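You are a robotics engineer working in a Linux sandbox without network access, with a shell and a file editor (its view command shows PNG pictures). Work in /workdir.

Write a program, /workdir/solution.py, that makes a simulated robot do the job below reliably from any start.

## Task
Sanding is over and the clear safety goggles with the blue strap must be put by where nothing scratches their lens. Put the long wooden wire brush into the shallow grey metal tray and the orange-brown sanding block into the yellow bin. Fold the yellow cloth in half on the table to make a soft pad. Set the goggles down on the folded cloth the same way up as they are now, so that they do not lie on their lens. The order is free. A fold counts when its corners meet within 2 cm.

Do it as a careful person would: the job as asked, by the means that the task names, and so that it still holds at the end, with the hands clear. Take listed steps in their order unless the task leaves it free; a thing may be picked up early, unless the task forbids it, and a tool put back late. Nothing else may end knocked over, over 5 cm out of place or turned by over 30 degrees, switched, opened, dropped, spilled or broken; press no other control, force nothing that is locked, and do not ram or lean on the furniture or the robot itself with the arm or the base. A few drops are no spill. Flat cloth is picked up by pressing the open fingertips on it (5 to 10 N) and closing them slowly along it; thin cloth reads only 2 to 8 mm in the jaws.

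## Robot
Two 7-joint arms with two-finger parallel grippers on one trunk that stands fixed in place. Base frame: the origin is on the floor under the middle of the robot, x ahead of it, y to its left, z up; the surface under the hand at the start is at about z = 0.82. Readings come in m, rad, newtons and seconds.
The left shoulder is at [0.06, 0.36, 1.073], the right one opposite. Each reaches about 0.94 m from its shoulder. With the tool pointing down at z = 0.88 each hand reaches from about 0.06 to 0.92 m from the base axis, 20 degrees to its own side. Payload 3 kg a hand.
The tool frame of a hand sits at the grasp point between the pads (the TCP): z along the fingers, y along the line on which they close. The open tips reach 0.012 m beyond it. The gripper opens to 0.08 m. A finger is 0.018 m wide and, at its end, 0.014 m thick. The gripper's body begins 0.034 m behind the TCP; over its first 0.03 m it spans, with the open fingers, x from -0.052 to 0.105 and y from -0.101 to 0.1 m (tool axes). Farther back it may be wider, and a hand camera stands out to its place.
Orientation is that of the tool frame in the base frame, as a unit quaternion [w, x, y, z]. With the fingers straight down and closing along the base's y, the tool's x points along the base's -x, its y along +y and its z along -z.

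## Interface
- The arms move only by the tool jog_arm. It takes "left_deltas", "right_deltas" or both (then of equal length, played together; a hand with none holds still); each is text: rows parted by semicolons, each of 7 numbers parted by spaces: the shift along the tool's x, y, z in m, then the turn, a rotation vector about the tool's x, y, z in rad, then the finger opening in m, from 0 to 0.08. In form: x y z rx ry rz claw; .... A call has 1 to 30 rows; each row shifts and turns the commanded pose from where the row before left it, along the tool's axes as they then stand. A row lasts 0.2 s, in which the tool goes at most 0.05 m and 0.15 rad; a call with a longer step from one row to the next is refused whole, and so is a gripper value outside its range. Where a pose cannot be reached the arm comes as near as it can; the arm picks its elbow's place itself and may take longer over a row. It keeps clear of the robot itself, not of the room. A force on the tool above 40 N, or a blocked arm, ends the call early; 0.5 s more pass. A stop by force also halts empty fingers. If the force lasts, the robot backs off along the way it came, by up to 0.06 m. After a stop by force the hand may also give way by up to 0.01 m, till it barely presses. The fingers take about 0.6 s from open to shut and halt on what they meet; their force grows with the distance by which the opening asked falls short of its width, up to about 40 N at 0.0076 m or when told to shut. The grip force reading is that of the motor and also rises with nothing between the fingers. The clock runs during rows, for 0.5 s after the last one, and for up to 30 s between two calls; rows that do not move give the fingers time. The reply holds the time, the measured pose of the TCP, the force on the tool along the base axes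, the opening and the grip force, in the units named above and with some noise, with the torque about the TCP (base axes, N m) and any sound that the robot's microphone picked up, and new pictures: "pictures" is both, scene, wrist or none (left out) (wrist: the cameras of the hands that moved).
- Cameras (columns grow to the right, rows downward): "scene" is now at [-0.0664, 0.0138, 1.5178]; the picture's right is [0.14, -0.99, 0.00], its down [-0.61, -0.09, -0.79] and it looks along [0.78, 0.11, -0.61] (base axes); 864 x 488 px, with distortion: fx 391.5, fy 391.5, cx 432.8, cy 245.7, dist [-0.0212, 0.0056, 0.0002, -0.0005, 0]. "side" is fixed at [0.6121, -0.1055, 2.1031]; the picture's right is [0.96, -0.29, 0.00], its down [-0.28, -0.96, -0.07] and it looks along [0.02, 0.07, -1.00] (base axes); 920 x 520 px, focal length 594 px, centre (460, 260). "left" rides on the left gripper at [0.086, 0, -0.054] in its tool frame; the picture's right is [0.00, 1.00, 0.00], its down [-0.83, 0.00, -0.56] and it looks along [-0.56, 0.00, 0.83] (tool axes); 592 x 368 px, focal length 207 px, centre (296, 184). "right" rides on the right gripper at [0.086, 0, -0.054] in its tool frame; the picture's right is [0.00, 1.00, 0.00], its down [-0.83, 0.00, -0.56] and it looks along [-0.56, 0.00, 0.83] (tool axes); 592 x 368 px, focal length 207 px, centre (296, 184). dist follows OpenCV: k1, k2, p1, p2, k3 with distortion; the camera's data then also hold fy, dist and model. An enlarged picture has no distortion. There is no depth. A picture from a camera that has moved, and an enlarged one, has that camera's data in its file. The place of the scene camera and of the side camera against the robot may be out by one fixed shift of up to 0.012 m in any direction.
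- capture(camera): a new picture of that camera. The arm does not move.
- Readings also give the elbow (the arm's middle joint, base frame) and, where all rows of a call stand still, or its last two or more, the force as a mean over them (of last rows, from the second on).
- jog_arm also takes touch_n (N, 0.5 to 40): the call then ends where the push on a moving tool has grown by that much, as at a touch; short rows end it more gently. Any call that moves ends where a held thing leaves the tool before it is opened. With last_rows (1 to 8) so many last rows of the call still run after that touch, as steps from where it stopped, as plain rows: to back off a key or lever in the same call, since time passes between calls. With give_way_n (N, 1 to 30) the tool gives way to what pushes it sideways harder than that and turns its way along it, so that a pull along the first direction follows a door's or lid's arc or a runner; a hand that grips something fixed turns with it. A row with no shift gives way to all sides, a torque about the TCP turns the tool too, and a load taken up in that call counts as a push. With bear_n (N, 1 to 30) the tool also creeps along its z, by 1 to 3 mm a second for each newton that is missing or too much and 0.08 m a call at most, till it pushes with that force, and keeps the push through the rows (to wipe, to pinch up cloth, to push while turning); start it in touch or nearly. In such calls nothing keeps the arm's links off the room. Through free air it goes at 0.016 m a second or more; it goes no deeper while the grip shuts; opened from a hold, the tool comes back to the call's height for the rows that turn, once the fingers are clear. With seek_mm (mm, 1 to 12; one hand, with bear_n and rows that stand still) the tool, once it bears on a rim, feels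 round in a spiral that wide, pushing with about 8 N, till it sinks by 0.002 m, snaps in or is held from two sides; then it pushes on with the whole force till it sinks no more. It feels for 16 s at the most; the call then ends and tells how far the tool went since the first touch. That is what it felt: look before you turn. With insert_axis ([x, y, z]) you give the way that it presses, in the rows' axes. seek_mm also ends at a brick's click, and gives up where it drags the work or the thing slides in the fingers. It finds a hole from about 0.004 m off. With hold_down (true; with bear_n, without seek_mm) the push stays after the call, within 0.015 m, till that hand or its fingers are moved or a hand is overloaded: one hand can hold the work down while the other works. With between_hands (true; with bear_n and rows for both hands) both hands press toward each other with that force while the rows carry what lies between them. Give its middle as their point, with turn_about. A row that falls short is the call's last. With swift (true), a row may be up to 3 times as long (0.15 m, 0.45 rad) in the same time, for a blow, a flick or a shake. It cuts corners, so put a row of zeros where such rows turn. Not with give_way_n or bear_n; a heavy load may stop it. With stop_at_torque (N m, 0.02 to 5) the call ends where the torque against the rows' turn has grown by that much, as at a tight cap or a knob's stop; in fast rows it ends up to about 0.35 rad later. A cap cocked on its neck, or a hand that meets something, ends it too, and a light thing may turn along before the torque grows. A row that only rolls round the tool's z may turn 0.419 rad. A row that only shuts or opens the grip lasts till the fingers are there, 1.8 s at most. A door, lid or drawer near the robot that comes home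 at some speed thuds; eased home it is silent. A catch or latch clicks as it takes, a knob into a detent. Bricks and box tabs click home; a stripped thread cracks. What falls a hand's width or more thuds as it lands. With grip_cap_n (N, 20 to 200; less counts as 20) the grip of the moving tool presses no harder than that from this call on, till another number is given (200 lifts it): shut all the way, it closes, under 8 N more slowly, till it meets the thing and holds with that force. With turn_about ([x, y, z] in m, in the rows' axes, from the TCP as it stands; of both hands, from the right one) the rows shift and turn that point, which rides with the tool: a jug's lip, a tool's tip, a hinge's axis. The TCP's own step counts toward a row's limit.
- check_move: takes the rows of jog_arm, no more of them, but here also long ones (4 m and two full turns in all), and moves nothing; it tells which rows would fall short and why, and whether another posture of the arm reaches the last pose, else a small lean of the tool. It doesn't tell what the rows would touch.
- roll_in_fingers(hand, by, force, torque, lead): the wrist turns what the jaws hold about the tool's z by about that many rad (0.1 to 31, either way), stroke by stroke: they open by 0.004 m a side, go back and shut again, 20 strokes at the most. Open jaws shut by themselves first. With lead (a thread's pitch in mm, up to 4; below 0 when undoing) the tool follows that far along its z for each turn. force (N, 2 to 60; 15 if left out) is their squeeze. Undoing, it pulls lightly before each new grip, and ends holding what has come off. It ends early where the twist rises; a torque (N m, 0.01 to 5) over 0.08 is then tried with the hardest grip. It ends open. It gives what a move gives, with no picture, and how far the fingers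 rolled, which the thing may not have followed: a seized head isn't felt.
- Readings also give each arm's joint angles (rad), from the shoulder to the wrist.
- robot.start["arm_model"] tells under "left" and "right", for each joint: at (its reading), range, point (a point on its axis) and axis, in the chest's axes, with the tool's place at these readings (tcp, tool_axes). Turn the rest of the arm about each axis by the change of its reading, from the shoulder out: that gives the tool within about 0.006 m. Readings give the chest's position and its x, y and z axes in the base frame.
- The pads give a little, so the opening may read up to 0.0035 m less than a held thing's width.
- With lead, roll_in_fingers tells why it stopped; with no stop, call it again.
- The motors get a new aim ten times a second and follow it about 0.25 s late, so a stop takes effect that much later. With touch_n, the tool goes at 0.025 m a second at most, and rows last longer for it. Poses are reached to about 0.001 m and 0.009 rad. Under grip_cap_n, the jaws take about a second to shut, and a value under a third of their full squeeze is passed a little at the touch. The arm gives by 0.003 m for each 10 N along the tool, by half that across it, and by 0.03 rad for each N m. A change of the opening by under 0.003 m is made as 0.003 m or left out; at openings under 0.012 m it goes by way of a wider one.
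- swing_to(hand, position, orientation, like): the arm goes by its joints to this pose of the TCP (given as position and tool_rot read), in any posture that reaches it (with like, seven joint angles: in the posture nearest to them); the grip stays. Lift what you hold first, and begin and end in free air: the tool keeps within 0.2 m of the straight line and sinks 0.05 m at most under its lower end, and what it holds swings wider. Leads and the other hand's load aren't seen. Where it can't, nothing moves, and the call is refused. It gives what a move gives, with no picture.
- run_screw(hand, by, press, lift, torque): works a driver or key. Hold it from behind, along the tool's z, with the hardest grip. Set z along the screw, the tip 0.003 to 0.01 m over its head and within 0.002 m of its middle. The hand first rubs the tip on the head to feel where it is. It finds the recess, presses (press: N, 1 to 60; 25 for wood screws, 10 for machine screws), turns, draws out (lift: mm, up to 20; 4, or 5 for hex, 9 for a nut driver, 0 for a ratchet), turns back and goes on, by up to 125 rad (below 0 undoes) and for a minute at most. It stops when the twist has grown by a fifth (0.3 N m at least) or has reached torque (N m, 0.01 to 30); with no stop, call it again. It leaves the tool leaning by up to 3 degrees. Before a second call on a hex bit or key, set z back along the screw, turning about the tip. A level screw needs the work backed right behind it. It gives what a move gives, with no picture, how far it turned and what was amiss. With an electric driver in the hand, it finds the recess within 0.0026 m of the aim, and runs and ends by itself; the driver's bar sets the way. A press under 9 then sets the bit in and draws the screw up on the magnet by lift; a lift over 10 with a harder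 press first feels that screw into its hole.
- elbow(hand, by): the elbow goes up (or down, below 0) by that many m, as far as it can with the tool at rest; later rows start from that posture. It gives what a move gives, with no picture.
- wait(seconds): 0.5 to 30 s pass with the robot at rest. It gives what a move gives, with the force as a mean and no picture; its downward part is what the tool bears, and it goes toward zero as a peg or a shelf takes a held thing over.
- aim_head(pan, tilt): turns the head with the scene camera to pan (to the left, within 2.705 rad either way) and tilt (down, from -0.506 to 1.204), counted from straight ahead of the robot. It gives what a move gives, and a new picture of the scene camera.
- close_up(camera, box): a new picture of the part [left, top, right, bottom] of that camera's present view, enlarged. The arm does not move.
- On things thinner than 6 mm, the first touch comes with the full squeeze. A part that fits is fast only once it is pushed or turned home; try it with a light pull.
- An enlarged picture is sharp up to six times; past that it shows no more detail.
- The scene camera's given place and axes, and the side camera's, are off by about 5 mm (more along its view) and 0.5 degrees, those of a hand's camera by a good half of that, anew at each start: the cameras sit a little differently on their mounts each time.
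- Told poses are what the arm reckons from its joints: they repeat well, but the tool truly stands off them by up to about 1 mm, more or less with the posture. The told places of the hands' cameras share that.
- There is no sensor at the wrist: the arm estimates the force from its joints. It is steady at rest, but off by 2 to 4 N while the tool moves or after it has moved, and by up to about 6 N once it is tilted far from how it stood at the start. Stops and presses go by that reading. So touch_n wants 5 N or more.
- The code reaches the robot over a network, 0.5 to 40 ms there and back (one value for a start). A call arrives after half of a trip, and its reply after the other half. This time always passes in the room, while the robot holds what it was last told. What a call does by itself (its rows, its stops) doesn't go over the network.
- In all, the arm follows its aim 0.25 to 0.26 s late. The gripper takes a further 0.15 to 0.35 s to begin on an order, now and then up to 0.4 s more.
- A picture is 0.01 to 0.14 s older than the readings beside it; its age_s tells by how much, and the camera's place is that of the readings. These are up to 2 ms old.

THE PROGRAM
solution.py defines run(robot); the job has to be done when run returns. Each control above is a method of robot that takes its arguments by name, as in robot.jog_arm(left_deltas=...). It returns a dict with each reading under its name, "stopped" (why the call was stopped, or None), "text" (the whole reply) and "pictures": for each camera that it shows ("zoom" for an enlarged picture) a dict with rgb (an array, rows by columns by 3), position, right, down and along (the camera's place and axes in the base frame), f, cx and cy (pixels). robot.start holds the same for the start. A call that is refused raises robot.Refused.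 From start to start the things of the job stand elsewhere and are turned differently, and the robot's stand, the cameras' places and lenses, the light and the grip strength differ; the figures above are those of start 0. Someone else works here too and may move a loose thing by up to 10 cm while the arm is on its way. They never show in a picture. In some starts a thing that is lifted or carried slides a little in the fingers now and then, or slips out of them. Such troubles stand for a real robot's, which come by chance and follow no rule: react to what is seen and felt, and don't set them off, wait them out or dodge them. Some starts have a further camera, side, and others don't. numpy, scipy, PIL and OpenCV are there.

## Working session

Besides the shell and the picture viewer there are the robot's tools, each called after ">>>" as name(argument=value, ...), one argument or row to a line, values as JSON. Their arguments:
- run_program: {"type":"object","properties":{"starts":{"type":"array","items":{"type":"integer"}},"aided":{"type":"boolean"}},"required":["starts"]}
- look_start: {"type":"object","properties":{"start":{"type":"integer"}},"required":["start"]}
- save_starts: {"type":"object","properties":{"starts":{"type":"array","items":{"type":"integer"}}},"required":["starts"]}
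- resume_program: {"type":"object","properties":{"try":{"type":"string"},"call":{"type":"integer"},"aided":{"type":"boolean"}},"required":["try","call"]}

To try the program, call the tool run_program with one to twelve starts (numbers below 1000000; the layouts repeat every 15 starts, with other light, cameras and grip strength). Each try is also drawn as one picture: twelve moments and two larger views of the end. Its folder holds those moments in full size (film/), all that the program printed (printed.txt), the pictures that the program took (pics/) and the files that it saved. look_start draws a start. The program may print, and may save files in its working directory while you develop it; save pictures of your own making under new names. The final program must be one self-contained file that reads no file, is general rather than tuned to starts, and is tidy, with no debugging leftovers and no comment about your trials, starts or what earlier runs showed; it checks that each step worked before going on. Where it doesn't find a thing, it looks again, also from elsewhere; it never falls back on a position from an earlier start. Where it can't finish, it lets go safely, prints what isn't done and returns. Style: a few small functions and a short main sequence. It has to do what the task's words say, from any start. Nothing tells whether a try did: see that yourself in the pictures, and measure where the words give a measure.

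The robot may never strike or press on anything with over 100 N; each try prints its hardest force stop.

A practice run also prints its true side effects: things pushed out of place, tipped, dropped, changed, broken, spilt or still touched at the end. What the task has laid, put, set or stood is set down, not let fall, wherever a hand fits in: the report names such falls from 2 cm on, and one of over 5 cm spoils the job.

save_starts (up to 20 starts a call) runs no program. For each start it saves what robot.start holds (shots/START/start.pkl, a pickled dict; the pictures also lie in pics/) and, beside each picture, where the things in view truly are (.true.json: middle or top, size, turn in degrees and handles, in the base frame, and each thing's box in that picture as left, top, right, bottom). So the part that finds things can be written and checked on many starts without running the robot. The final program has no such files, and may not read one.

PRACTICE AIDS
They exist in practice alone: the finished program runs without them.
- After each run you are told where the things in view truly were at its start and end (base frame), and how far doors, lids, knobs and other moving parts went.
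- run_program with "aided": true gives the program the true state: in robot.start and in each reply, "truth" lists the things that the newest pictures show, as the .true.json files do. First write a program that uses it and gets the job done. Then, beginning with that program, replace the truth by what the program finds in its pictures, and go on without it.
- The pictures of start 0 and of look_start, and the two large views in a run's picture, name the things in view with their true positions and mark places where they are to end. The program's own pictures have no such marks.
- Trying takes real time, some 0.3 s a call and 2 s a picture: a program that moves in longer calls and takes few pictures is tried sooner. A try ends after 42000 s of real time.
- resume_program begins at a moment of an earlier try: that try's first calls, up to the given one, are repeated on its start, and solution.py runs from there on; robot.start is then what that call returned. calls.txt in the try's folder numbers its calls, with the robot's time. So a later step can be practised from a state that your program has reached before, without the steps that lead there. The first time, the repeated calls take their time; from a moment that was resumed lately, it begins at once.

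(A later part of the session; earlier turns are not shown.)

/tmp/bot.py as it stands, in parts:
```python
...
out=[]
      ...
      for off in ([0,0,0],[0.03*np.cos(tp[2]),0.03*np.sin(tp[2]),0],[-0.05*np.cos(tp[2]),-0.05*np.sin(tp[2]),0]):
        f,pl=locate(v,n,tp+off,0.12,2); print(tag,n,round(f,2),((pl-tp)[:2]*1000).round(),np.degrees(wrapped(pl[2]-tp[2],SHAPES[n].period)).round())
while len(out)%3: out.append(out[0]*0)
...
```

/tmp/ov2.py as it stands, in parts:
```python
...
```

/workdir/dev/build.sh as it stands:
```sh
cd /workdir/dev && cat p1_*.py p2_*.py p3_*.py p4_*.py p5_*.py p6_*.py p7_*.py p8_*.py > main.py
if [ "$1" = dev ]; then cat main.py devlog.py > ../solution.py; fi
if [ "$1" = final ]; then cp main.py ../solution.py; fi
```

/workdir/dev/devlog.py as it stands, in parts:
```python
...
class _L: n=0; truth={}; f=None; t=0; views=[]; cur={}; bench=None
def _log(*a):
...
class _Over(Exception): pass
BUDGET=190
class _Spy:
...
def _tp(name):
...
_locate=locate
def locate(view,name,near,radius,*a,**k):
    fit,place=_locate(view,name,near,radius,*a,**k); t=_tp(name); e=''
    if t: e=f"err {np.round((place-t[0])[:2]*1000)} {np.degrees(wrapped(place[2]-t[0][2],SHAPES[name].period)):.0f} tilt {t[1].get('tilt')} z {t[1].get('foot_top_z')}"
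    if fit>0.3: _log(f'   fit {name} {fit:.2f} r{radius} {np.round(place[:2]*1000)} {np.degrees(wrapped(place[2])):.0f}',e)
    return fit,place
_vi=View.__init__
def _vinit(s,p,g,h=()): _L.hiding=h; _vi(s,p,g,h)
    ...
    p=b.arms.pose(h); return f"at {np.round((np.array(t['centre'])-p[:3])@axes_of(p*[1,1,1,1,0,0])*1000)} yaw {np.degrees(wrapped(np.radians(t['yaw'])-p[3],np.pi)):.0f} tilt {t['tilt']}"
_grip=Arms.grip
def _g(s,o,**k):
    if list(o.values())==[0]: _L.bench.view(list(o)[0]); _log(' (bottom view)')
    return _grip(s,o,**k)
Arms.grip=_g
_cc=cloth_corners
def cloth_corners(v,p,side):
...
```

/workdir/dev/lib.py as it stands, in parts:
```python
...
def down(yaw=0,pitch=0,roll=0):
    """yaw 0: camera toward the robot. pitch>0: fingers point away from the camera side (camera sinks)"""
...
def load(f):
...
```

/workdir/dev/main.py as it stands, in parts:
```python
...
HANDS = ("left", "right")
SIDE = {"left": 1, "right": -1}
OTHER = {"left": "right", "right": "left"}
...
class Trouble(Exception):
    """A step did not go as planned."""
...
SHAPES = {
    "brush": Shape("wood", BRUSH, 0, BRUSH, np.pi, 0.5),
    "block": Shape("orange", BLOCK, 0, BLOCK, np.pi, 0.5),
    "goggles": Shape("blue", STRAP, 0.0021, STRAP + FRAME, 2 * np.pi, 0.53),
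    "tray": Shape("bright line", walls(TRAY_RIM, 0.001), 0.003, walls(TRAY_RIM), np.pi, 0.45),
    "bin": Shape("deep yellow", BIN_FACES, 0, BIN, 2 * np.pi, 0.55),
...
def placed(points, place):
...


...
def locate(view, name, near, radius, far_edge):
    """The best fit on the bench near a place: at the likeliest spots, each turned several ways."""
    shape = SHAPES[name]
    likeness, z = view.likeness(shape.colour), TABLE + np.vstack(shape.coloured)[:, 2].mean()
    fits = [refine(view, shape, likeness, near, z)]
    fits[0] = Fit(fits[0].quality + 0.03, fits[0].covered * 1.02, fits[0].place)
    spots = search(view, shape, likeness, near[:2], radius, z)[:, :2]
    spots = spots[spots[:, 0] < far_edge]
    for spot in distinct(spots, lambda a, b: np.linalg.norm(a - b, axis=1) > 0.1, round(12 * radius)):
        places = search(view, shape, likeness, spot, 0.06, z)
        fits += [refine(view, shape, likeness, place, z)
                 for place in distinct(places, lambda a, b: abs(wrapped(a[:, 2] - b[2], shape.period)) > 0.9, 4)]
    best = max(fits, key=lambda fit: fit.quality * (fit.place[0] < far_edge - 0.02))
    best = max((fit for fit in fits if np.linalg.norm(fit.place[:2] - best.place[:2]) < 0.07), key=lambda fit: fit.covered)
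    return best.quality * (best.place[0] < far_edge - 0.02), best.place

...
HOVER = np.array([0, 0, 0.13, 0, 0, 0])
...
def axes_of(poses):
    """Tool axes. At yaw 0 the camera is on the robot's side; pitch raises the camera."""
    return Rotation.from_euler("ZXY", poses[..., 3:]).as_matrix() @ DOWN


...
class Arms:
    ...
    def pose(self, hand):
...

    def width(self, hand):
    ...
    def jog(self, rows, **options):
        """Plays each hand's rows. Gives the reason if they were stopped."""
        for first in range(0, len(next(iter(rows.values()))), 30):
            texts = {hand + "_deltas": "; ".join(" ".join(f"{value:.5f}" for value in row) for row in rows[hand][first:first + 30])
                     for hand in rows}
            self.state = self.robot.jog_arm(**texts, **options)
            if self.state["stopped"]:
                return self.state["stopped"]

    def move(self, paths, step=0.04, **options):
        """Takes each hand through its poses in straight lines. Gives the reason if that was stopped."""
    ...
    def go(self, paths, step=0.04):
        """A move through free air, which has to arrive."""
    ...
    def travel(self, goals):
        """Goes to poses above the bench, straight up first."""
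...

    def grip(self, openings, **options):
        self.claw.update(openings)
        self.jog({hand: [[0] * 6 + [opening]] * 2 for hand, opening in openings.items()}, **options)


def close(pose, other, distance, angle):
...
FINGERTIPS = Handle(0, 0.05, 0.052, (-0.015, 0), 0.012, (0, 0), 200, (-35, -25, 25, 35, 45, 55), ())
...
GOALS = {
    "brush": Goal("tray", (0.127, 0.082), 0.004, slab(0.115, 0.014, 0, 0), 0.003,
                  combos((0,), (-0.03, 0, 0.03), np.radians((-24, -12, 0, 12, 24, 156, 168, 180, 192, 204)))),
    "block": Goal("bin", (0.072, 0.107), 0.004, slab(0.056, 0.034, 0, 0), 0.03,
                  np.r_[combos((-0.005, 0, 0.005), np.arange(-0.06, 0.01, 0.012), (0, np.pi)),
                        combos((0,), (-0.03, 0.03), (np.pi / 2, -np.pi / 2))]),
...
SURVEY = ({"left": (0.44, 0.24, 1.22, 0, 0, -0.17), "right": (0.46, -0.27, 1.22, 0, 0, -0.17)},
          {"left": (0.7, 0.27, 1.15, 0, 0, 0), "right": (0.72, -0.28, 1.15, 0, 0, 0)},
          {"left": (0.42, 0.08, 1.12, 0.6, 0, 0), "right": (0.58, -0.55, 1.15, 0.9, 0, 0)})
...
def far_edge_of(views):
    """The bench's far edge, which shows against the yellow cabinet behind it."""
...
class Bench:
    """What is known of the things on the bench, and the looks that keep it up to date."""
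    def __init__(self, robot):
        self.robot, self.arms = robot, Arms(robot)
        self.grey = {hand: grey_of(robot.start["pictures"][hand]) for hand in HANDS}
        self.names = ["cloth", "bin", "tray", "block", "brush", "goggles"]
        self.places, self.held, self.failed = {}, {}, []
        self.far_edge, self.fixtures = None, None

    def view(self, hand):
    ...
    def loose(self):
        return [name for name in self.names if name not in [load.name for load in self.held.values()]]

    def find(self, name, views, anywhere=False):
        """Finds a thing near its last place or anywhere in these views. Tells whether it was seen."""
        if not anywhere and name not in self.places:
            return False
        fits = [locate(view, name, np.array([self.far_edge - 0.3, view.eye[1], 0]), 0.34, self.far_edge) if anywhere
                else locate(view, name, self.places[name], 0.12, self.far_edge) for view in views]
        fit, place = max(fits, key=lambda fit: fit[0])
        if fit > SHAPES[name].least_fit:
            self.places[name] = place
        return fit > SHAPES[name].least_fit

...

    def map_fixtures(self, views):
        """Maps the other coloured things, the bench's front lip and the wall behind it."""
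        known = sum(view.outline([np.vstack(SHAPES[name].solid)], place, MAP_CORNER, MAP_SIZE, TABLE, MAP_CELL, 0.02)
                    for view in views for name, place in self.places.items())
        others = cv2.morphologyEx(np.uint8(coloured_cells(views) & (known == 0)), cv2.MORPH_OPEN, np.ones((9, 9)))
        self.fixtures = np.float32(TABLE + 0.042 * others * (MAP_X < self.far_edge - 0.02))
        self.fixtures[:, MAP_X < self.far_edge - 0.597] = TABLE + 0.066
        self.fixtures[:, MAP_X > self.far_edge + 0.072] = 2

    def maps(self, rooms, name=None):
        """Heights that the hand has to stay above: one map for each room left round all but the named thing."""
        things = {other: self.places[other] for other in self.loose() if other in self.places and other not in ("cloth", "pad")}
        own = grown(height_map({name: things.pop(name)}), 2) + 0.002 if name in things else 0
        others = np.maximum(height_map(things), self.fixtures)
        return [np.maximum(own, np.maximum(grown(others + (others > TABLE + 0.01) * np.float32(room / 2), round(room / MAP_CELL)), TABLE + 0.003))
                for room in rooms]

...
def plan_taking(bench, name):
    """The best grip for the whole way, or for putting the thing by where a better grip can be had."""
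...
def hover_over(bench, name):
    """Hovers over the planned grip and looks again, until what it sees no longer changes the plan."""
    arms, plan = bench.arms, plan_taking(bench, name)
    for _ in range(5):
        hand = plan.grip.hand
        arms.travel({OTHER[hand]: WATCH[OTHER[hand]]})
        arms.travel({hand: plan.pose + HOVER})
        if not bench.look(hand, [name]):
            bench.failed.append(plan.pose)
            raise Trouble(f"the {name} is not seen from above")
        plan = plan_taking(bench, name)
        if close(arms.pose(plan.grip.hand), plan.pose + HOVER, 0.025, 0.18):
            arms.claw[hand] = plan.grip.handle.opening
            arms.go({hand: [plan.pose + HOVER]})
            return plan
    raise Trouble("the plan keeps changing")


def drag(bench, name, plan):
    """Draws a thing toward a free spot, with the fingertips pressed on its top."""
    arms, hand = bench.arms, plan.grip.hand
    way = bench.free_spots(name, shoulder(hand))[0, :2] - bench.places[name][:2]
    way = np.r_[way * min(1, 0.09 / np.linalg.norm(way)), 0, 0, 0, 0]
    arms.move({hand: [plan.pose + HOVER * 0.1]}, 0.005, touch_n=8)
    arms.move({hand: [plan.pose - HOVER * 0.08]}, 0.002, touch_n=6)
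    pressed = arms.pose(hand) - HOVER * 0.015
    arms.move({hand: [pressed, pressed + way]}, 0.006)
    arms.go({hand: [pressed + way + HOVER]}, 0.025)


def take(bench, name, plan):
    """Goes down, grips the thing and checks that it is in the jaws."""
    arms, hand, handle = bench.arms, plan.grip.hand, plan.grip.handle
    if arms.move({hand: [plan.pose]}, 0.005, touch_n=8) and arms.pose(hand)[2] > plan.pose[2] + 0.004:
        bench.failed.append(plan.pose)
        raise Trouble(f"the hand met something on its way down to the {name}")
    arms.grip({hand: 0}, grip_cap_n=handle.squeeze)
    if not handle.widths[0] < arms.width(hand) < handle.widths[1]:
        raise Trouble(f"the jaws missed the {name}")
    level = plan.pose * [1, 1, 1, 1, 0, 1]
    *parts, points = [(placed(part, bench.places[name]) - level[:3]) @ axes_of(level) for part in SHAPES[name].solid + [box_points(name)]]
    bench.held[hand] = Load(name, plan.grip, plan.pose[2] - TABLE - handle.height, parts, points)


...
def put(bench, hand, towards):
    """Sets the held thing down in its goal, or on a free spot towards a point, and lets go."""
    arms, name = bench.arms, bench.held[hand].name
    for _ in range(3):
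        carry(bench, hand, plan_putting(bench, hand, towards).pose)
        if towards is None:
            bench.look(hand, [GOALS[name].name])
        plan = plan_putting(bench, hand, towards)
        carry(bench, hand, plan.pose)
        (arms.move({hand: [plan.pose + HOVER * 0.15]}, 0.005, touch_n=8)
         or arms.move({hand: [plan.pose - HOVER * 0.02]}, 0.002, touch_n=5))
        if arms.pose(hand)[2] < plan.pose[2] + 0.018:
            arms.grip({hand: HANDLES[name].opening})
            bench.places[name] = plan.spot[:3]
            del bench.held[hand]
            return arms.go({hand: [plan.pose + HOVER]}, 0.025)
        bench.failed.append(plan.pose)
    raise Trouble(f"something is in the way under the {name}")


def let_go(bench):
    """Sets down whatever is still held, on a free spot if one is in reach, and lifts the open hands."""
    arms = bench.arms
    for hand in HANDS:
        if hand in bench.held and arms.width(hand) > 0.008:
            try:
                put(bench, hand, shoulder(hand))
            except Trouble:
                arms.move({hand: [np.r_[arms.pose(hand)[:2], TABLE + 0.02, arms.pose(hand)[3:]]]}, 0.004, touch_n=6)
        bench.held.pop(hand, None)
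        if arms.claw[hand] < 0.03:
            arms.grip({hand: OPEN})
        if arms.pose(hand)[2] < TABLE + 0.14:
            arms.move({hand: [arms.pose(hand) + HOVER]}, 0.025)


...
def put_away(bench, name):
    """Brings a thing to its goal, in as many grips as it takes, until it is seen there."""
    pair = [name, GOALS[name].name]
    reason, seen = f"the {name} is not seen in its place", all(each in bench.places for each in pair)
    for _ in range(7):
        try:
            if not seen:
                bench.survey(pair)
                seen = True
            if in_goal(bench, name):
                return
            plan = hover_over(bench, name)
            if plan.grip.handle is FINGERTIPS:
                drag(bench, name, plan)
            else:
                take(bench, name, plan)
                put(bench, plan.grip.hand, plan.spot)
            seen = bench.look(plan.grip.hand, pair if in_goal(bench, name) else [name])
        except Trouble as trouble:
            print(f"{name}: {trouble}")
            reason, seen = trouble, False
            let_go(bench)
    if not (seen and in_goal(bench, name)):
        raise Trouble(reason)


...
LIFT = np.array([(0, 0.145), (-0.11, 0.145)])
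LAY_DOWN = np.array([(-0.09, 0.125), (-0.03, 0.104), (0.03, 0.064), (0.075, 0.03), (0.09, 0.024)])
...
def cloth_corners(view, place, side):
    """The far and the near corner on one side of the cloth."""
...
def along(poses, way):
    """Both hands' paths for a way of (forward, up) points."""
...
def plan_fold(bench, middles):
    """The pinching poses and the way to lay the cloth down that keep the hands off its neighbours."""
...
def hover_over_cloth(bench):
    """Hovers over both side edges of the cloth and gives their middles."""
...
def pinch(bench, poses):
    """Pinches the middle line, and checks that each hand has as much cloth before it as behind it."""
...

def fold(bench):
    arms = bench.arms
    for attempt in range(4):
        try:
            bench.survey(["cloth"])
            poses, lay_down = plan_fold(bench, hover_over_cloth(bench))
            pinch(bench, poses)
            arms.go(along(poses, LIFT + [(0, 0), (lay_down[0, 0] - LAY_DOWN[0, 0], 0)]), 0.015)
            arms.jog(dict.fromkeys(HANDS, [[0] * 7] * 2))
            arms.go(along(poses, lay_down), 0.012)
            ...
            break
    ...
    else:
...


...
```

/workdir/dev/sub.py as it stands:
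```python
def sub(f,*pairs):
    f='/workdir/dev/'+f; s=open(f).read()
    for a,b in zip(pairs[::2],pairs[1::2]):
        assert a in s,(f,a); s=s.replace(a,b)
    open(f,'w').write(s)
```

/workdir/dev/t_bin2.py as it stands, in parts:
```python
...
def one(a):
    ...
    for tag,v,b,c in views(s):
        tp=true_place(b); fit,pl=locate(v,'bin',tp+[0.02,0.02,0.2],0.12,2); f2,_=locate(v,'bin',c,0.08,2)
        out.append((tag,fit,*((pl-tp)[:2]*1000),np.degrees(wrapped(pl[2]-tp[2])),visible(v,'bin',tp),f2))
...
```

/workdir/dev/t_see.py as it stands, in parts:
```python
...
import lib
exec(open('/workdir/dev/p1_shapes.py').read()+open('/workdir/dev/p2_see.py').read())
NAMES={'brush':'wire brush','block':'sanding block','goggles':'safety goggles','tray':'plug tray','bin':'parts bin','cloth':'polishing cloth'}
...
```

View /tmp/m.jpg

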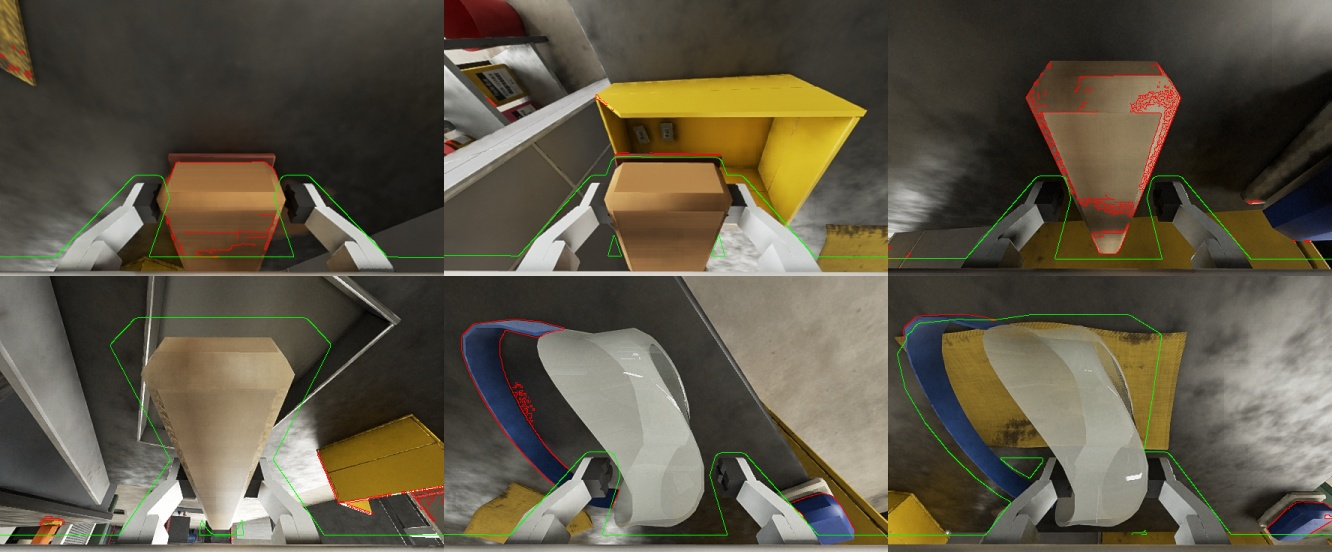

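```bash
cd /workdir/dev; python3 - <<'EOF'
from sub import sub
s=open('p5_bench.py').read()
a=s.index('    def find(self'); b=s.index('    def map_fixtures')
s=s[:a]+'''    def sight(self, name, views, near):
        return max((locate(view, name, near, 0.12, self.far_edge) for view in views), key=lambda fit: fit.quality)

    def find(self, name, views, anywhere=False):
        """Finds a thing near its last place or anywhere in these views. Tells whether it was seen."""
        near = self.places.get(name)
        if anywhere:
            near = max((locate(view, name, np.array([self.far_edge - 0.3, view.eye[1], 0]), 0.34, self.far_edge) for view in views),
                       key=lambda fit: fit.quality).place
        fit = near is not None and self.sight(name, views, near)
        if fit and fit.quality > SHAPES[name].least_fit:
            self.places[name] = fit.place
            return True
        return False

    def follow(self, name, views):
        """Like find, for poorer views: the place only changes if the thing has clearly been moved."""
        fit = self.sight(name, views, self.places[name])
        moved = np.linalg.norm(fit.place[:2] - self.places[name][:2]) > 0.025
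        seen = fit.quality > SHAPES[name].least_fit + 0.15 * moved
        if seen and moved:
            self.places[name] = fit.place
        return seen

    def look(self, hand, names):
        """Looks for things with this hand's camera, and for those that it misses with the other one."""
        views = [self.view(hand)]
        for name in self.loose():
            if name not in names and np.linalg.norm(self.places[name][:2] - self.arms.pose(hand)[:2]) < 0.25:
                self.follow(name, views)
        missed = [name for name in names if not self.find(name, views)]
        views = missed and [self.view(OTHER[hand])]
        return all([self.follow(name, views) for name in missed])

    def survey(self, names):
        """Looks over the whole bench, from other places too while one of these things stays unseen."""
        for stations in SURVEY:
            self.arms.travel(stations)
            views = [self.view(hand) for hand in HANDS]
            self.far_edge = self.far_edge or far_edge_of(views)
            if self.far_edge:
                for name in set(self.loose()) - set(names):
                    self.follow(name, views)
                names = [name for name in names if not (self.find(name, views) or self.find(name, views, anywhere=True))]
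                if self.fixtures is None and "cloth" in self.places and "bin" in self.places:
                    self.map_fixtures(views)
                if not names and self.fixtures is not None:
                    return
        raise Trouble("cannot see the " + " or the ".join(names or ["bench"]))

'''+s[b:]
open('p5_bench.py','w').write(s)
sub('p5_bench.py','''        self.names = ["cloth", "bin", "tray", "block", "brush", "goggles"]
''','','''        return [name for name in self.names if name not in [load.name for load in self.held.values()]]''','''        return [name for name in self.places if name not in [load.name for load in self.held.values()]]''',
'''for other in self.loose() if other in self.places and other not in ("cloth", "pad")}''','''for other in self.loose() if other not in ("cloth", "pad")}''',
'''        self.far_edge, self.fixtures = None, None''','''        self.far_edge, self.fixtures, self.fold_gap = None, None, None''')
sub('p2_see.py','''    return best.quality * (best.place[0] < far_edge - 0.02), best.place''','''    return best._replace(quality=best.quality * (best.place[0] < far_edge - 0.02))''')
sub('p3_move.py','''            self.state = self.robot.jog_arm(**texts, **options)
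''','''            try:
                self.state = self.robot.jog_arm(**texts, **options)
            except self.robot.Refused as refusal:
                raise Trouble(refusal)
''','''    def grip(self, openings''','''    def lower(self, hand, pose):
        """Goes down to a pose, slowly at the end, or until a touch is felt twice. Gives how far above it that was."""
        self.move({hand: [pose + HOVER * 0.15]}, 0.005, touch_n=8)
        for touch in (5, 8):
            if self.pose(hand)[2] > pose[2] + 0.006:
                self.move({hand: [pose]}, 0.002, touch_n=touch)
        return self.pose(hand)[2] - pose[2]

    def grip(self, openings''')
sub('p6_job.py','''        plan = plan_taking(bench, name)
        if close(''','''        plan = (plan_dragging if plan.grip.handle is FINGERTIPS else plan_taking)(bench, name)
        if close(''',
'''    arms.move({hand: [plan.pose + HOVER * 0.1]}, 0.005, touch_n=8)
    arms.move({hand: [plan.pose - HOVER * 0.08]}, 0.002, touch_n=6)
''','''    if not 0.003 < arms.lower(hand, plan.pose - HOVER * 0.08) < 0.02:
        raise Trouble(f"the fingertips did not land on the {name}")
''',
'''    arms, hand, handle = bench.arms, plan.grip.hand, plan.grip.handle
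    if arms.move({hand: [plan.pose]}, 0.005, touch_n=8) and arms.pose(hand)[2] > plan.pose[2] + 0.004:
        bench.failed.append(plan.pose)
        raise Trouble(f"the hand met something on its way down to the {name}")
''','''    arms, hand, handle, place = bench.arms, plan.grip.hand, plan.grip.handle, bench.places[name]
    blocked = arms.lower(hand, plan.pose) > 0.006
    if bench.find(name, [bench.view(hand)]) and np.linalg.norm(bench.places[name][:2] - place[:2]) > 0.02:
        raise Trouble(f"the {name} has been moved")
    bench.places[name] = place
    if blocked:
        bench.failed.append(plan.pose)
        raise Trouble(f"the hand met something on its way down to the {name}")
''','placed(part, bench.places[name]) - level','placed(part, place) - level',
'''        (arms.move({hand: [plan.pose + HOVER * 0.15]}, 0.005, touch_n=8)
         or arms.move({hand: [plan.pose - HOVER * 0.02]}, 0.002, touch_n=5))
        if arms.pose(hand)[2] < plan.pose[2] + 0.018:
''','''        if arms.lower(hand, plan.pose - HOVER * 0.02) < 0.021:
''',
'''        if hand in bench.held and arms.width(hand) > 0.008:
''','''        if hand in bench.held:
            arms.grip({hand: 0})
        if hand in bench.held and arms.width(hand) > 0.008:
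''',
'''    pair = [name, GOALS[name].name]
''','''    pair = [name, GOALS[name].name]
    if "pad" in pair and bench.fold_gap is None:
        raise Trouble("the cloth is not folded")
''','for _ in range(7):','for _ in range(6):')
s=open('p7_cloth.py').read()
a=s.index('def fold(bench)')
s=s[:a]+'''def lay_double(bench, poses, lay_down):
    """Lifts the pinched cloth and lays it down. Gives the gap between its corners, from the size of what lies there."""
    arms = bench.arms
    arms.go(along(poses, LIFT + [(0, 0), (lay_down[0, 0] - LAY_DOWN[0, 0], 0)]), 0.015)
    arms.jog(dict.fromkeys(HANDS, [[0] * 7] * 2))
    arms.go(along(poses, lay_down), 0.012)
    arms.grip(dict.fromkeys(HANDS, 0.05))
    arms.go(along(poses, [(lay_down[-1, 0], 0.16)]), 0.03)
    left, right = (cloth_corners(bench.view(hand), bench.places["cloth"], SIDE[hand]) for hand in HANDS)
    widths, lengths = np.linalg.norm([left[0] - left[1], right[0] - right[1]], axis=1), np.linalg.norm(left - right, axis=1)
    return max(2 * (widths.max() - 0.13), lengths.max() - 0.26)


def fold(bench):
    """Folds the cloth with both hands, unless that has been done."""
    for _ in range(3):
        if bench.fold_gap is None:
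            try:
                bench.survey(["cloth"])
                poses, lay_down = plan_fold(bench, hover_over_cloth(bench))
                pinch(bench, poses)
                bench.fold_gap = lay_double(bench, poses, lay_down)
                del bench.places["cloth"]
            except Trouble as trouble:
                print(f"cloth: {trouble}")
                let_go(bench)
    if bench.fold_gap is None or bench.fold_gap > 0.02:
        raise Trouble("it could not be pinched" if bench.fold_gap is None else "its corners do not meet")
'''
open('p7_cloth.py','w').write(s)
open('p8_main.py','w').write('''

# ---------------------------------------------------------------- the job

def attempt(bench, step, *arguments):
    """Runs a step. If it fails, lets go and gives the reason."""
    try:
        step(bench, *arguments)
    except Trouble as trouble:
        let_go(bench)
        return trouble


def run(robot):
    bench = Bench(robot)
    attempt(bench, Bench.survey, ["cloth", "bin", "tray", "block", "brush", "goggles"])
    for _ in range(2):  # the second round only redoes what is not seen to be done
        troubles = {"block into the bin": attempt(bench, put_away, "block"),
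                    "brush into the tray": attempt(bench, put_away, "brush"),
                    "folding the cloth": attempt(bench, fold),
                    "goggles onto the cloth": attempt(bench, put_away, "goggles")}
        attempt(bench, Bench.survey, [])
    undone = [f"{step} ({trouble})" for step, trouble in troubles.items() if trouble]
    print("Not done: " + "; ".join(undone) if undone else "All done.")
''')
sub('devlog.py','''    fit,place=_locate(view,name,near,radius,*a,**k); t=_tp(name); e=\'\'''','''    R=_locate(view,name,near,radius,*a,**k); fit,_,place=R; t=_tp(name); e=\'\'''','''    return fit,place
''','''    return R
''','''_grip=Arms.grip
def _g(s,o,**k):
    if list(o.values())==[0]: _L.bench.view(list(o)[0]); _log(' (bottom view)')
    return _grip(s,o,**k)
Arms.grip=_g
''','''_ld=lay_double
def lay_double(*a):
    g=_ld(*a); t=_L.cur.get('polishing cloth'); e=''
    if t: C=np.array(t['own_corners']); D=np.linalg.norm(C[:,None]-C[None],axis=2)+np.eye(4)*9; e=np.round(D.min(1)*1000)
    _log('   FOLDGAP',round(g*1000),'true',e); return g
''',"if fit>0.3:","if fit>0.35 and radius<0.2:",'BUDGET=190','BUDGET=230')
sub('t_fit.py','fit,pl=locate','fit,_,pl=locate')
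EOF
sed -i 's/fit,pl=locate/fit,_,pl=locate/; s/f,pl=locate/f,_,pl=locate/; s/f2,_=locate/f2,_,_=locate/' /tmp/ov.py /tmp/ov2.py /tmp/bot.py t_bin2.py; sh build.sh dev; python3 -c "import main"; cat t_plan.py | head -30; grep -n "names" main.py | head -20
```

```text
import sys,time; sys.path.insert(0,'/workdir/dev')
from data import *
def mk(s):
    class R: start=pickle.load(open(f'/workdir/shots/{s}/start.pkl','rb'))
    b=Bench(R); T=things(s)
    b.places={n:true_place(T[k]) for n,k in NAMES.items()}
    views=[x[2] for x in shots([s])]
    b.true_far=T['body repair table top']['top'][0]+0.308; b.seen_far=far_edge_of(views); b.far_edge=b.true_far-0.005
    b.map_fixtures(views)
    return b
def f(p): return f"{p.cost:4.1f} {p.grip.hand[0]} s{p.grip.along*1000:3.0f} ypr {np.degrees(wrapped(p.pose[[3,5,4]])).round()} z{(p.pose[2]-TABLE)*1000:3.0f} r{stretch(p.grip.hand,p.pose):.3f}"
def sim(b,name):
    out=[]
    for k in range(4):
        t0=time.time()
        try:
            p=plan_taking(b,name); h=p.grip.hand; dt=time.time()-t0
            if p.grip.handle is FINGERTIPS:
                way=b.free_spots(name,shoulder(h))[0,:2]-b.places[name][:2]; way*=min(1,0.09/np.linalg.norm(way)); b.places[name]=b.places[name]+[*way,0]
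                out.append(f'DRAG {f(p)} by {way.round(3)}'); continue
            b.held[h]=Load(name,p.grip,p.pose[2]-TABLE-HANDLES[name].height,[],[])
            q=plan_putting(b,h,p.spot)
        except Trouble as e: out.append(str(e)); b.held={}; break
        out.append(f'take {f(p)} -> {"goal" if p.spot is None else "RELAY "+str(q.spot[:2].round(2))} {f(q)} ({dt:.1f}s)'); b.held={}; b.places[name]=q.spot[:3]
        if p.spot is None: break
    return out
if __name__=='__main__':
  for s in eval(sys.argv[1]):
    b=mk(s); print('==',s,'far err',b.seen_far and round(b.seen_far-b.true_far,3))
    for name in (sys.argv[2].split(',') if len(sys.argv)>2 else ('block','brush','goggles')):
566:    def look(self, hand, names):
570:            if name not in names and np.linalg.norm(self.places[name][:2] - self.arms.pose(hand)[:2]) < 0.25:
572:        missed = [name for name in names if not self.find(name, views)]
576:    def survey(self, names):
583:                for name in set(self.loose()) - set(names):
585:                names = [name for name in names if not (self.find(name, views) or self.find(name, views, anywhere=True))]
588:                if not names and self.fixtures is not None:
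590:        raise Trouble("cannot see the " + " or the ".join(names or ["bench"]))
```

```bash
cd /workdir/dev; python3 - <<'EOF'
from sub import sub
sub('p5_bench.py','''                names = [name for name in names if not (self.find(name, views) or self.find(name, views, anywhere=True))]
                if self.fixtures is None and "cloth" in self.places and "bin" in self.places:
                    self.map_fixtures(views)
                if not names and self.fixtures is not None:
                    return
''','''                known = len(self.places)
                names = [name for name in names if not (self.find(name, views) or self.find(name, views, anywhere=True))]
                if len(self.places) > known:
                    self.map_fixtures(views)
                if not names:
                    return
''')
sub('p7_cloth.py','''    """Lifts the pinched cloth and lays it down. Gives the gap between its corners, from the size of what lies there."""''',
'''    """Lifts the pinched cloth and lays it down as a pad, whose size tells the gap between its corners."""''',
'''    left, right = (cloth_corners(bench.view(hand), bench.places["cloth"], SIDE[hand]) for hand in HANDS)
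    widths, lengths = np.linalg.norm([left[0] - left[1], right[0] - right[1]], axis=1), np.linalg.norm(left - right, axis=1)
    return max(2 * (widths.max() - 0.13), lengths.max() - 0.26)
''','''    left, right = (cloth_corners(bench.view(hand), bench.places["cloth"], SIDE[hand]) for hand in HANDS)
    widths, lengths = np.linalg.norm([left[0] - left[1], right[0] - right[1]], axis=1), np.linalg.norm(left - right, axis=1)
    across = (left - right).sum(0)
    bench.fold_gap = max(2 * (widths.max() - 0.13), lengths.max() - 0.26)
    bench.places["pad"] = np.r_[(left + right).mean(0) / 2, np.arctan2(-across[0], across[1])]
    del bench.places["cloth"]
''','''                bench.fold_gap = lay_double(bench, poses, lay_down)
                del bench.places["cloth"]
''','''                lay_double(bench, poses, lay_down)
''')
sub('devlog.py',"g=_ld(*a); t=","_ld(*a); g=a[0].fold_gap; t=")
EOF
sh build.sh dev; cat > brief.py <<'EOF'
import sys,glob,re
for d in sorted(glob.glob(f'/workdir/runs/{sys.argv[1]}*'),key=lambda d:int(d.split('start')[1])):
    s=int(d.split('start')[1]); P=open(d+'/printed.txt').read().strip().splitlines(); L=open(d+'/log.txt').read().splitlines() if glob.glob(d+'/log.txt') else []
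    ev=[]; last=''
    for l in L:
        n=int(l[1:4]); t=l[12:].strip()
        if 'TROUBLE' in t:
            m=t.split('TROUBLE')[1].strip()[:48]
            if m!=last: ev.append(f'{n}:!{m}')
            last=m
        elif 'MOVED' in t:
            a=re.findall(r'\[([^\]]*)\]',t); a=[[float(x) for x in b.split(',')] for b in a]; nm=t.split('MOVED')[1].split('[')[0].split()[-1]
            if nm!='cloth' : ev.append(f'{n}:mv {nm}({(a[1][0]-a[0][0])*1e3:.0f},{(a[1][1]-a[0][1])*1e3:.0f})')
        elif 'FOLDGAP' in t: ev.append(f'{n}:'+re.sub(r'[ .]+',' ',t))
        elif re.match(r'(take|put|drag) done',t): ev.append(f"{n}:{t.split()[0]}"+(t.split("'")[1][:2] if t[0]!='p' else '')); last=''
        elif 'thud' in t.lower(): ev.append(f'{n}:THUD')
    print(f'{s}(L{s%15})',' '.join(ev),'|',' / '.join(P[-2:])[:200])
EOF
python3 brief.py 013
```

```text
28(L13) 8:mv block(-7,-99) 11:dragbl 28:mv block(-88,-6) 29:dragbl 36:takebl 43:put 51:takebr 59:put 87:takego 88:!stopped in row 4 (left hand): the held thing lef 89:!the goggles slipped out 91:mv goggles(-27,13) 102:takego 110:put | goggles: stopped in row 4 (left hand): the held thing left the tool; the commanded pose is now the measured one / calls 114 t 266.4 cpu 47
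```

>>> run_program(
  starts=[26,30,31,32],
  aided=true,
)

```text
start 26: the program ran to its end; ended at 585 s after 228 calls; force stops 0; side effects: none; picture: runs/014_start26/film.png
truly, at the start (base frame, m): wire brush middle [0.891, 0.02, 0.839], turned -163.0 degrees; silver plug tray top [0.686, -0.4, 0.824], turned 90.0 degrees; sanding block middle [0.926, -0.196, 0.837], turned -177.0 degrees; parts bin middle [0.898, -0.417, 0.87], turned 92.0 degrees; polishing cloth middle [0.599, -0.068, 0.821], its own corners [[0.732, -0.205, 0.821], [0.736, 0.056, 0.821], [0.473, 0.063, 0.821], [0.469, -0.198, 0.821]], 100% lying open; body repair table top top [0.71, -0.3, 0.82], turned 90.0 degrees; safety goggles middle [0.64, 0.264, 0.857], turned -12.0 degrees; plug tray middle [0.686, -0.4, 0.837], turned 90.0 degrees; felt pad middle [0.9, 0.33, 0.84], turned -180.0 degrees
truly, at the end (base frame, m): wire brush middle [0.891, 0.02, 0.839], turned -163.0 degrees; silver plug tray top [0.686, -0.4, 0.824], turned 90.0 degrees; sanding block middle [0.927, -0.417, 0.848], turned 92.0 degrees; parts bin middle [0.894, -0.417, 0.87], turned 92.0 degrees; polishing cloth middle [0.653, -0.069, 0.822], its own corners [[0.585, -0.2, 0.821], [0.596, 0.06, 0.821], [0.598, 0.06, 0.823], [0.591, -0.197, 0.823]], 58% lying open; body repair table top top [0.71, -0.3, 0.82], turned 90.0 degrees; safety goggles middle [0.656, -0.07, 0.859], turned 180.0 degrees
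brush: the brush has been moved
brush: the brush has been moved
brush: the brush has been moved
brush: the brush has been moved
brush: the brush has been moved
brush: the brush has been moved
brush: the brush has been moved
brush: the brush has been moved
brush: the brush has been moved
brush: the brush has been moved
brush: the brush has been moved
brush: the brush has been moved
Not done: brush into the tray (the brush has been moved)
calls 228 t 584.9 cpu 101

start 30: the program ran to its end; ended at 512 s after 201 calls; force stops 0; side effects: body brush was dropped, not set down; wire brush was let fall 7 cm into its place; picture: runs/014_start30/film.png
truly, at the start (base frame, m): wire brush middle [0.852, 0.223, 0.839], turned 51.0 degrees; silver plug tray top [0.644, -0.3, 0.824], turned 90.0 degrees; sanding block middle [0.88, -0.091, 0.837], turned -30.0 degrees; parts bin middle [0.896, -0.365, 0.87], turned -157.0 degrees; polishing cloth middle [0.599, 0.031, 0.821], its own corners [[0.732, -0.105, 0.821], [0.736, 0.155, 0.821], [0.473, 0.162, 0.821], [0.469, -0.098, 0.821]], 100% lying open; body repair table top top [0.71, -0.2, 0.82], turned 90.0 degrees; safety goggles middle [0.609, 0.33, 0.857], turned 111.0 degrees; plug tray middle [0.644, -0.3, 0.837], turned 90.0 degrees
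truly, at the end (base frame, m): wire brush middle [0.823, 0.192, 0.834], turned 50.0 degrees; silver plug tray top [0.644, -0.3, 0.824], turned 90.0 degrees; sanding block middle [0.889, -0.355, 0.846], turned -155.0 degrees; parts bin middle [0.896, -0.365, 0.87], turned -157.0 degrees; polishing cloth middle [0.652, 0.031, 0.822], its own corners [[0.59, -0.103, 0.821], [0.593, 0.157, 0.821], [0.593, 0.159, 0.823], [0.594, -0.099, 0.823]], 57% lying open; body repair table top top [0.71, -0.2, 0.82], turned 90.0 degrees; safety goggles middle [0.653, 0.028, 0.859], turned 1.0 degrees; plug tray middle [0.644, -0.3, 0.837], turned 90.0 degrees
block: the block has been moved
brush: stopped in row 6 (left hand): the held thing left the tool; the commanded pose is now the measured one
brush: cannot see the brush
brush: cannot see the brush
brush: cannot see the brush
brush: cannot see the brush
brush: cannot see the brush
goggles: an arm did not get to its pose
brush: the brush is not seen from above
brush: cannot see the brush
brush: cannot see the brush
brush: cannot see the brush
brush: cannot see the brush
brush: cannot see the brush
Not done: brush into the tray (cannot see the brush)
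calls 201 t 511.6 cpu 230

start 31: the program ran to its end; ended at 213 s after 97 calls; force stops 0; side effects: none; picture: runs/014_start31/film.png
truly, at the start (base frame, m): wire brush middle [0.892, 0.23, 0.839], turned -37.0 degrees; silver plug tray top [0.665, -0.3, 0.824], turned 90.0 degrees; sanding block middle [0.83, 0.042, 0.837], turned 47.0 degrees; parts bin middle [0.888, -0.324, 0.87], turned 28.0 degrees; polishing cloth middle [0.599, 0.032, 0.821], its own corners [[0.732, -0.105, 0.821], [0.736, 0.156, 0.821], [0.473, 0.163, 0.821], [0.469, -0.098, 0.821]], 100% lying open; body repair table top top [0.71, -0.2, 0.82], turned 90.0 degrees; safety goggles middle [0.661, 0.373, 0.857], turned -26.0 degrees; plug tray middle [0.665, -0.3, 0.837], turned 90.0 degrees
truly, at the end (base frame, m): wire brush middle [0.659, -0.301, 0.843], turned -115.0 degrees; silver plug tray top [0.665, -0.3, 0.824], turned 90.0 degrees; sanding block middle [0.884, -0.324, 0.845], turned 30.0 degrees; parts bin middle [0.887, -0.325, 0.87], turned 27.0 degrees; polishing cloth middle [0.655, 0.037, 0.822], its own corners [[0.596, -0.098, 0.821], [0.595, 0.162, 0.821], [0.594, 0.164, 0.823], [0.599, -0.094, 0.823]], 54% lying open; body repair table top top [0.71, -0.2, 0.82], turned 90.0 degrees; safety goggles middle [0.656, 0.039, 0.86], turned 4.0 degrees; plug tray middle [0.665, -0.3, 0.837], turned 90.0 degrees
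brush: stopped in row 12 (left hand): the held thing left the tool; the commanded pose is now the measured one
cloth: the cloth is not where it was
All done.
calls 97 t 209.0 cpu 51

start 32: the program ran to its end; ended at 189 s after 88 calls; force stops 0; side effects: none; picture: runs/014_start32/film.png
truly, at the start (base frame, m): wire brush middle [0.834, 0.076, 0.839], turned -35.0 degrees; silver plug tray top [0.527, -0.4, 0.824], turned 90.0 degrees; sanding block middle [0.744, -0.091, 0.837], turned 70.0 degrees; parts bin middle [0.756, -0.341, 0.87], turned -137.0 degrees; polishing cloth middle [0.499, -0.068, 0.821], its own corners [[0.632, -0.205, 0.821], [0.636, 0.056, 0.821], [0.373, 0.063, 0.821], [0.369, -0.198, 0.821]], 100% lying open; body repair table top top [0.61, -0.3, 0.82], turned 90.0 degrees; safety goggles middle [0.538, 0.246, 0.857], turned -113.0 degrees; wheel weight middle [0.697, -0.286, 0.827], turned -125.0 degrees; wheel weight middle [0.731, -0.246, 0.827], turned -126.0 degrees; wheel weight middle [0.73, -0.313, 0.827], turned -136.0 degrees; wheel weight middle [0.762, -0.28, 0.827], turned -148.0 degrees; felt pad middle [0.8, 0.33, 0.84], turned -180.0 degrees; plug tray middle [0.527, -0.4, 0.837], turned 90.0 degrees
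truly, at the end (base frame, m): wire brush middle [0.527, -0.399, 0.843], turned -66.0 degrees; silver plug tray top [0.527, -0.4, 0.824], turned 90.0 degrees; sanding block middle [0.743, -0.326, 0.847], turned 43.0 degrees; parts bin middle [0.756, -0.341, 0.87], turned -137.0 degrees; polishing cloth middle [0.549, -0.071, 0.822], its own corners [[0.485, -0.203, 0.821], [0.492, 0.058, 0.821], [0.491, 0.057, 0.822], [0.489, -0.201, 0.823]], 56% lying open; body repair table top top [0.61, -0.3, 0.82], turned 90.0 degrees; safety goggles middle [0.551, -0.072, 0.859], turned 2.0 degrees; plug tray middle [0.527, -0.4, 0.837], turned 90.0 degrees
brush: the brush has been moved
All done.
calls 88 t 185.1 cpu 43
```

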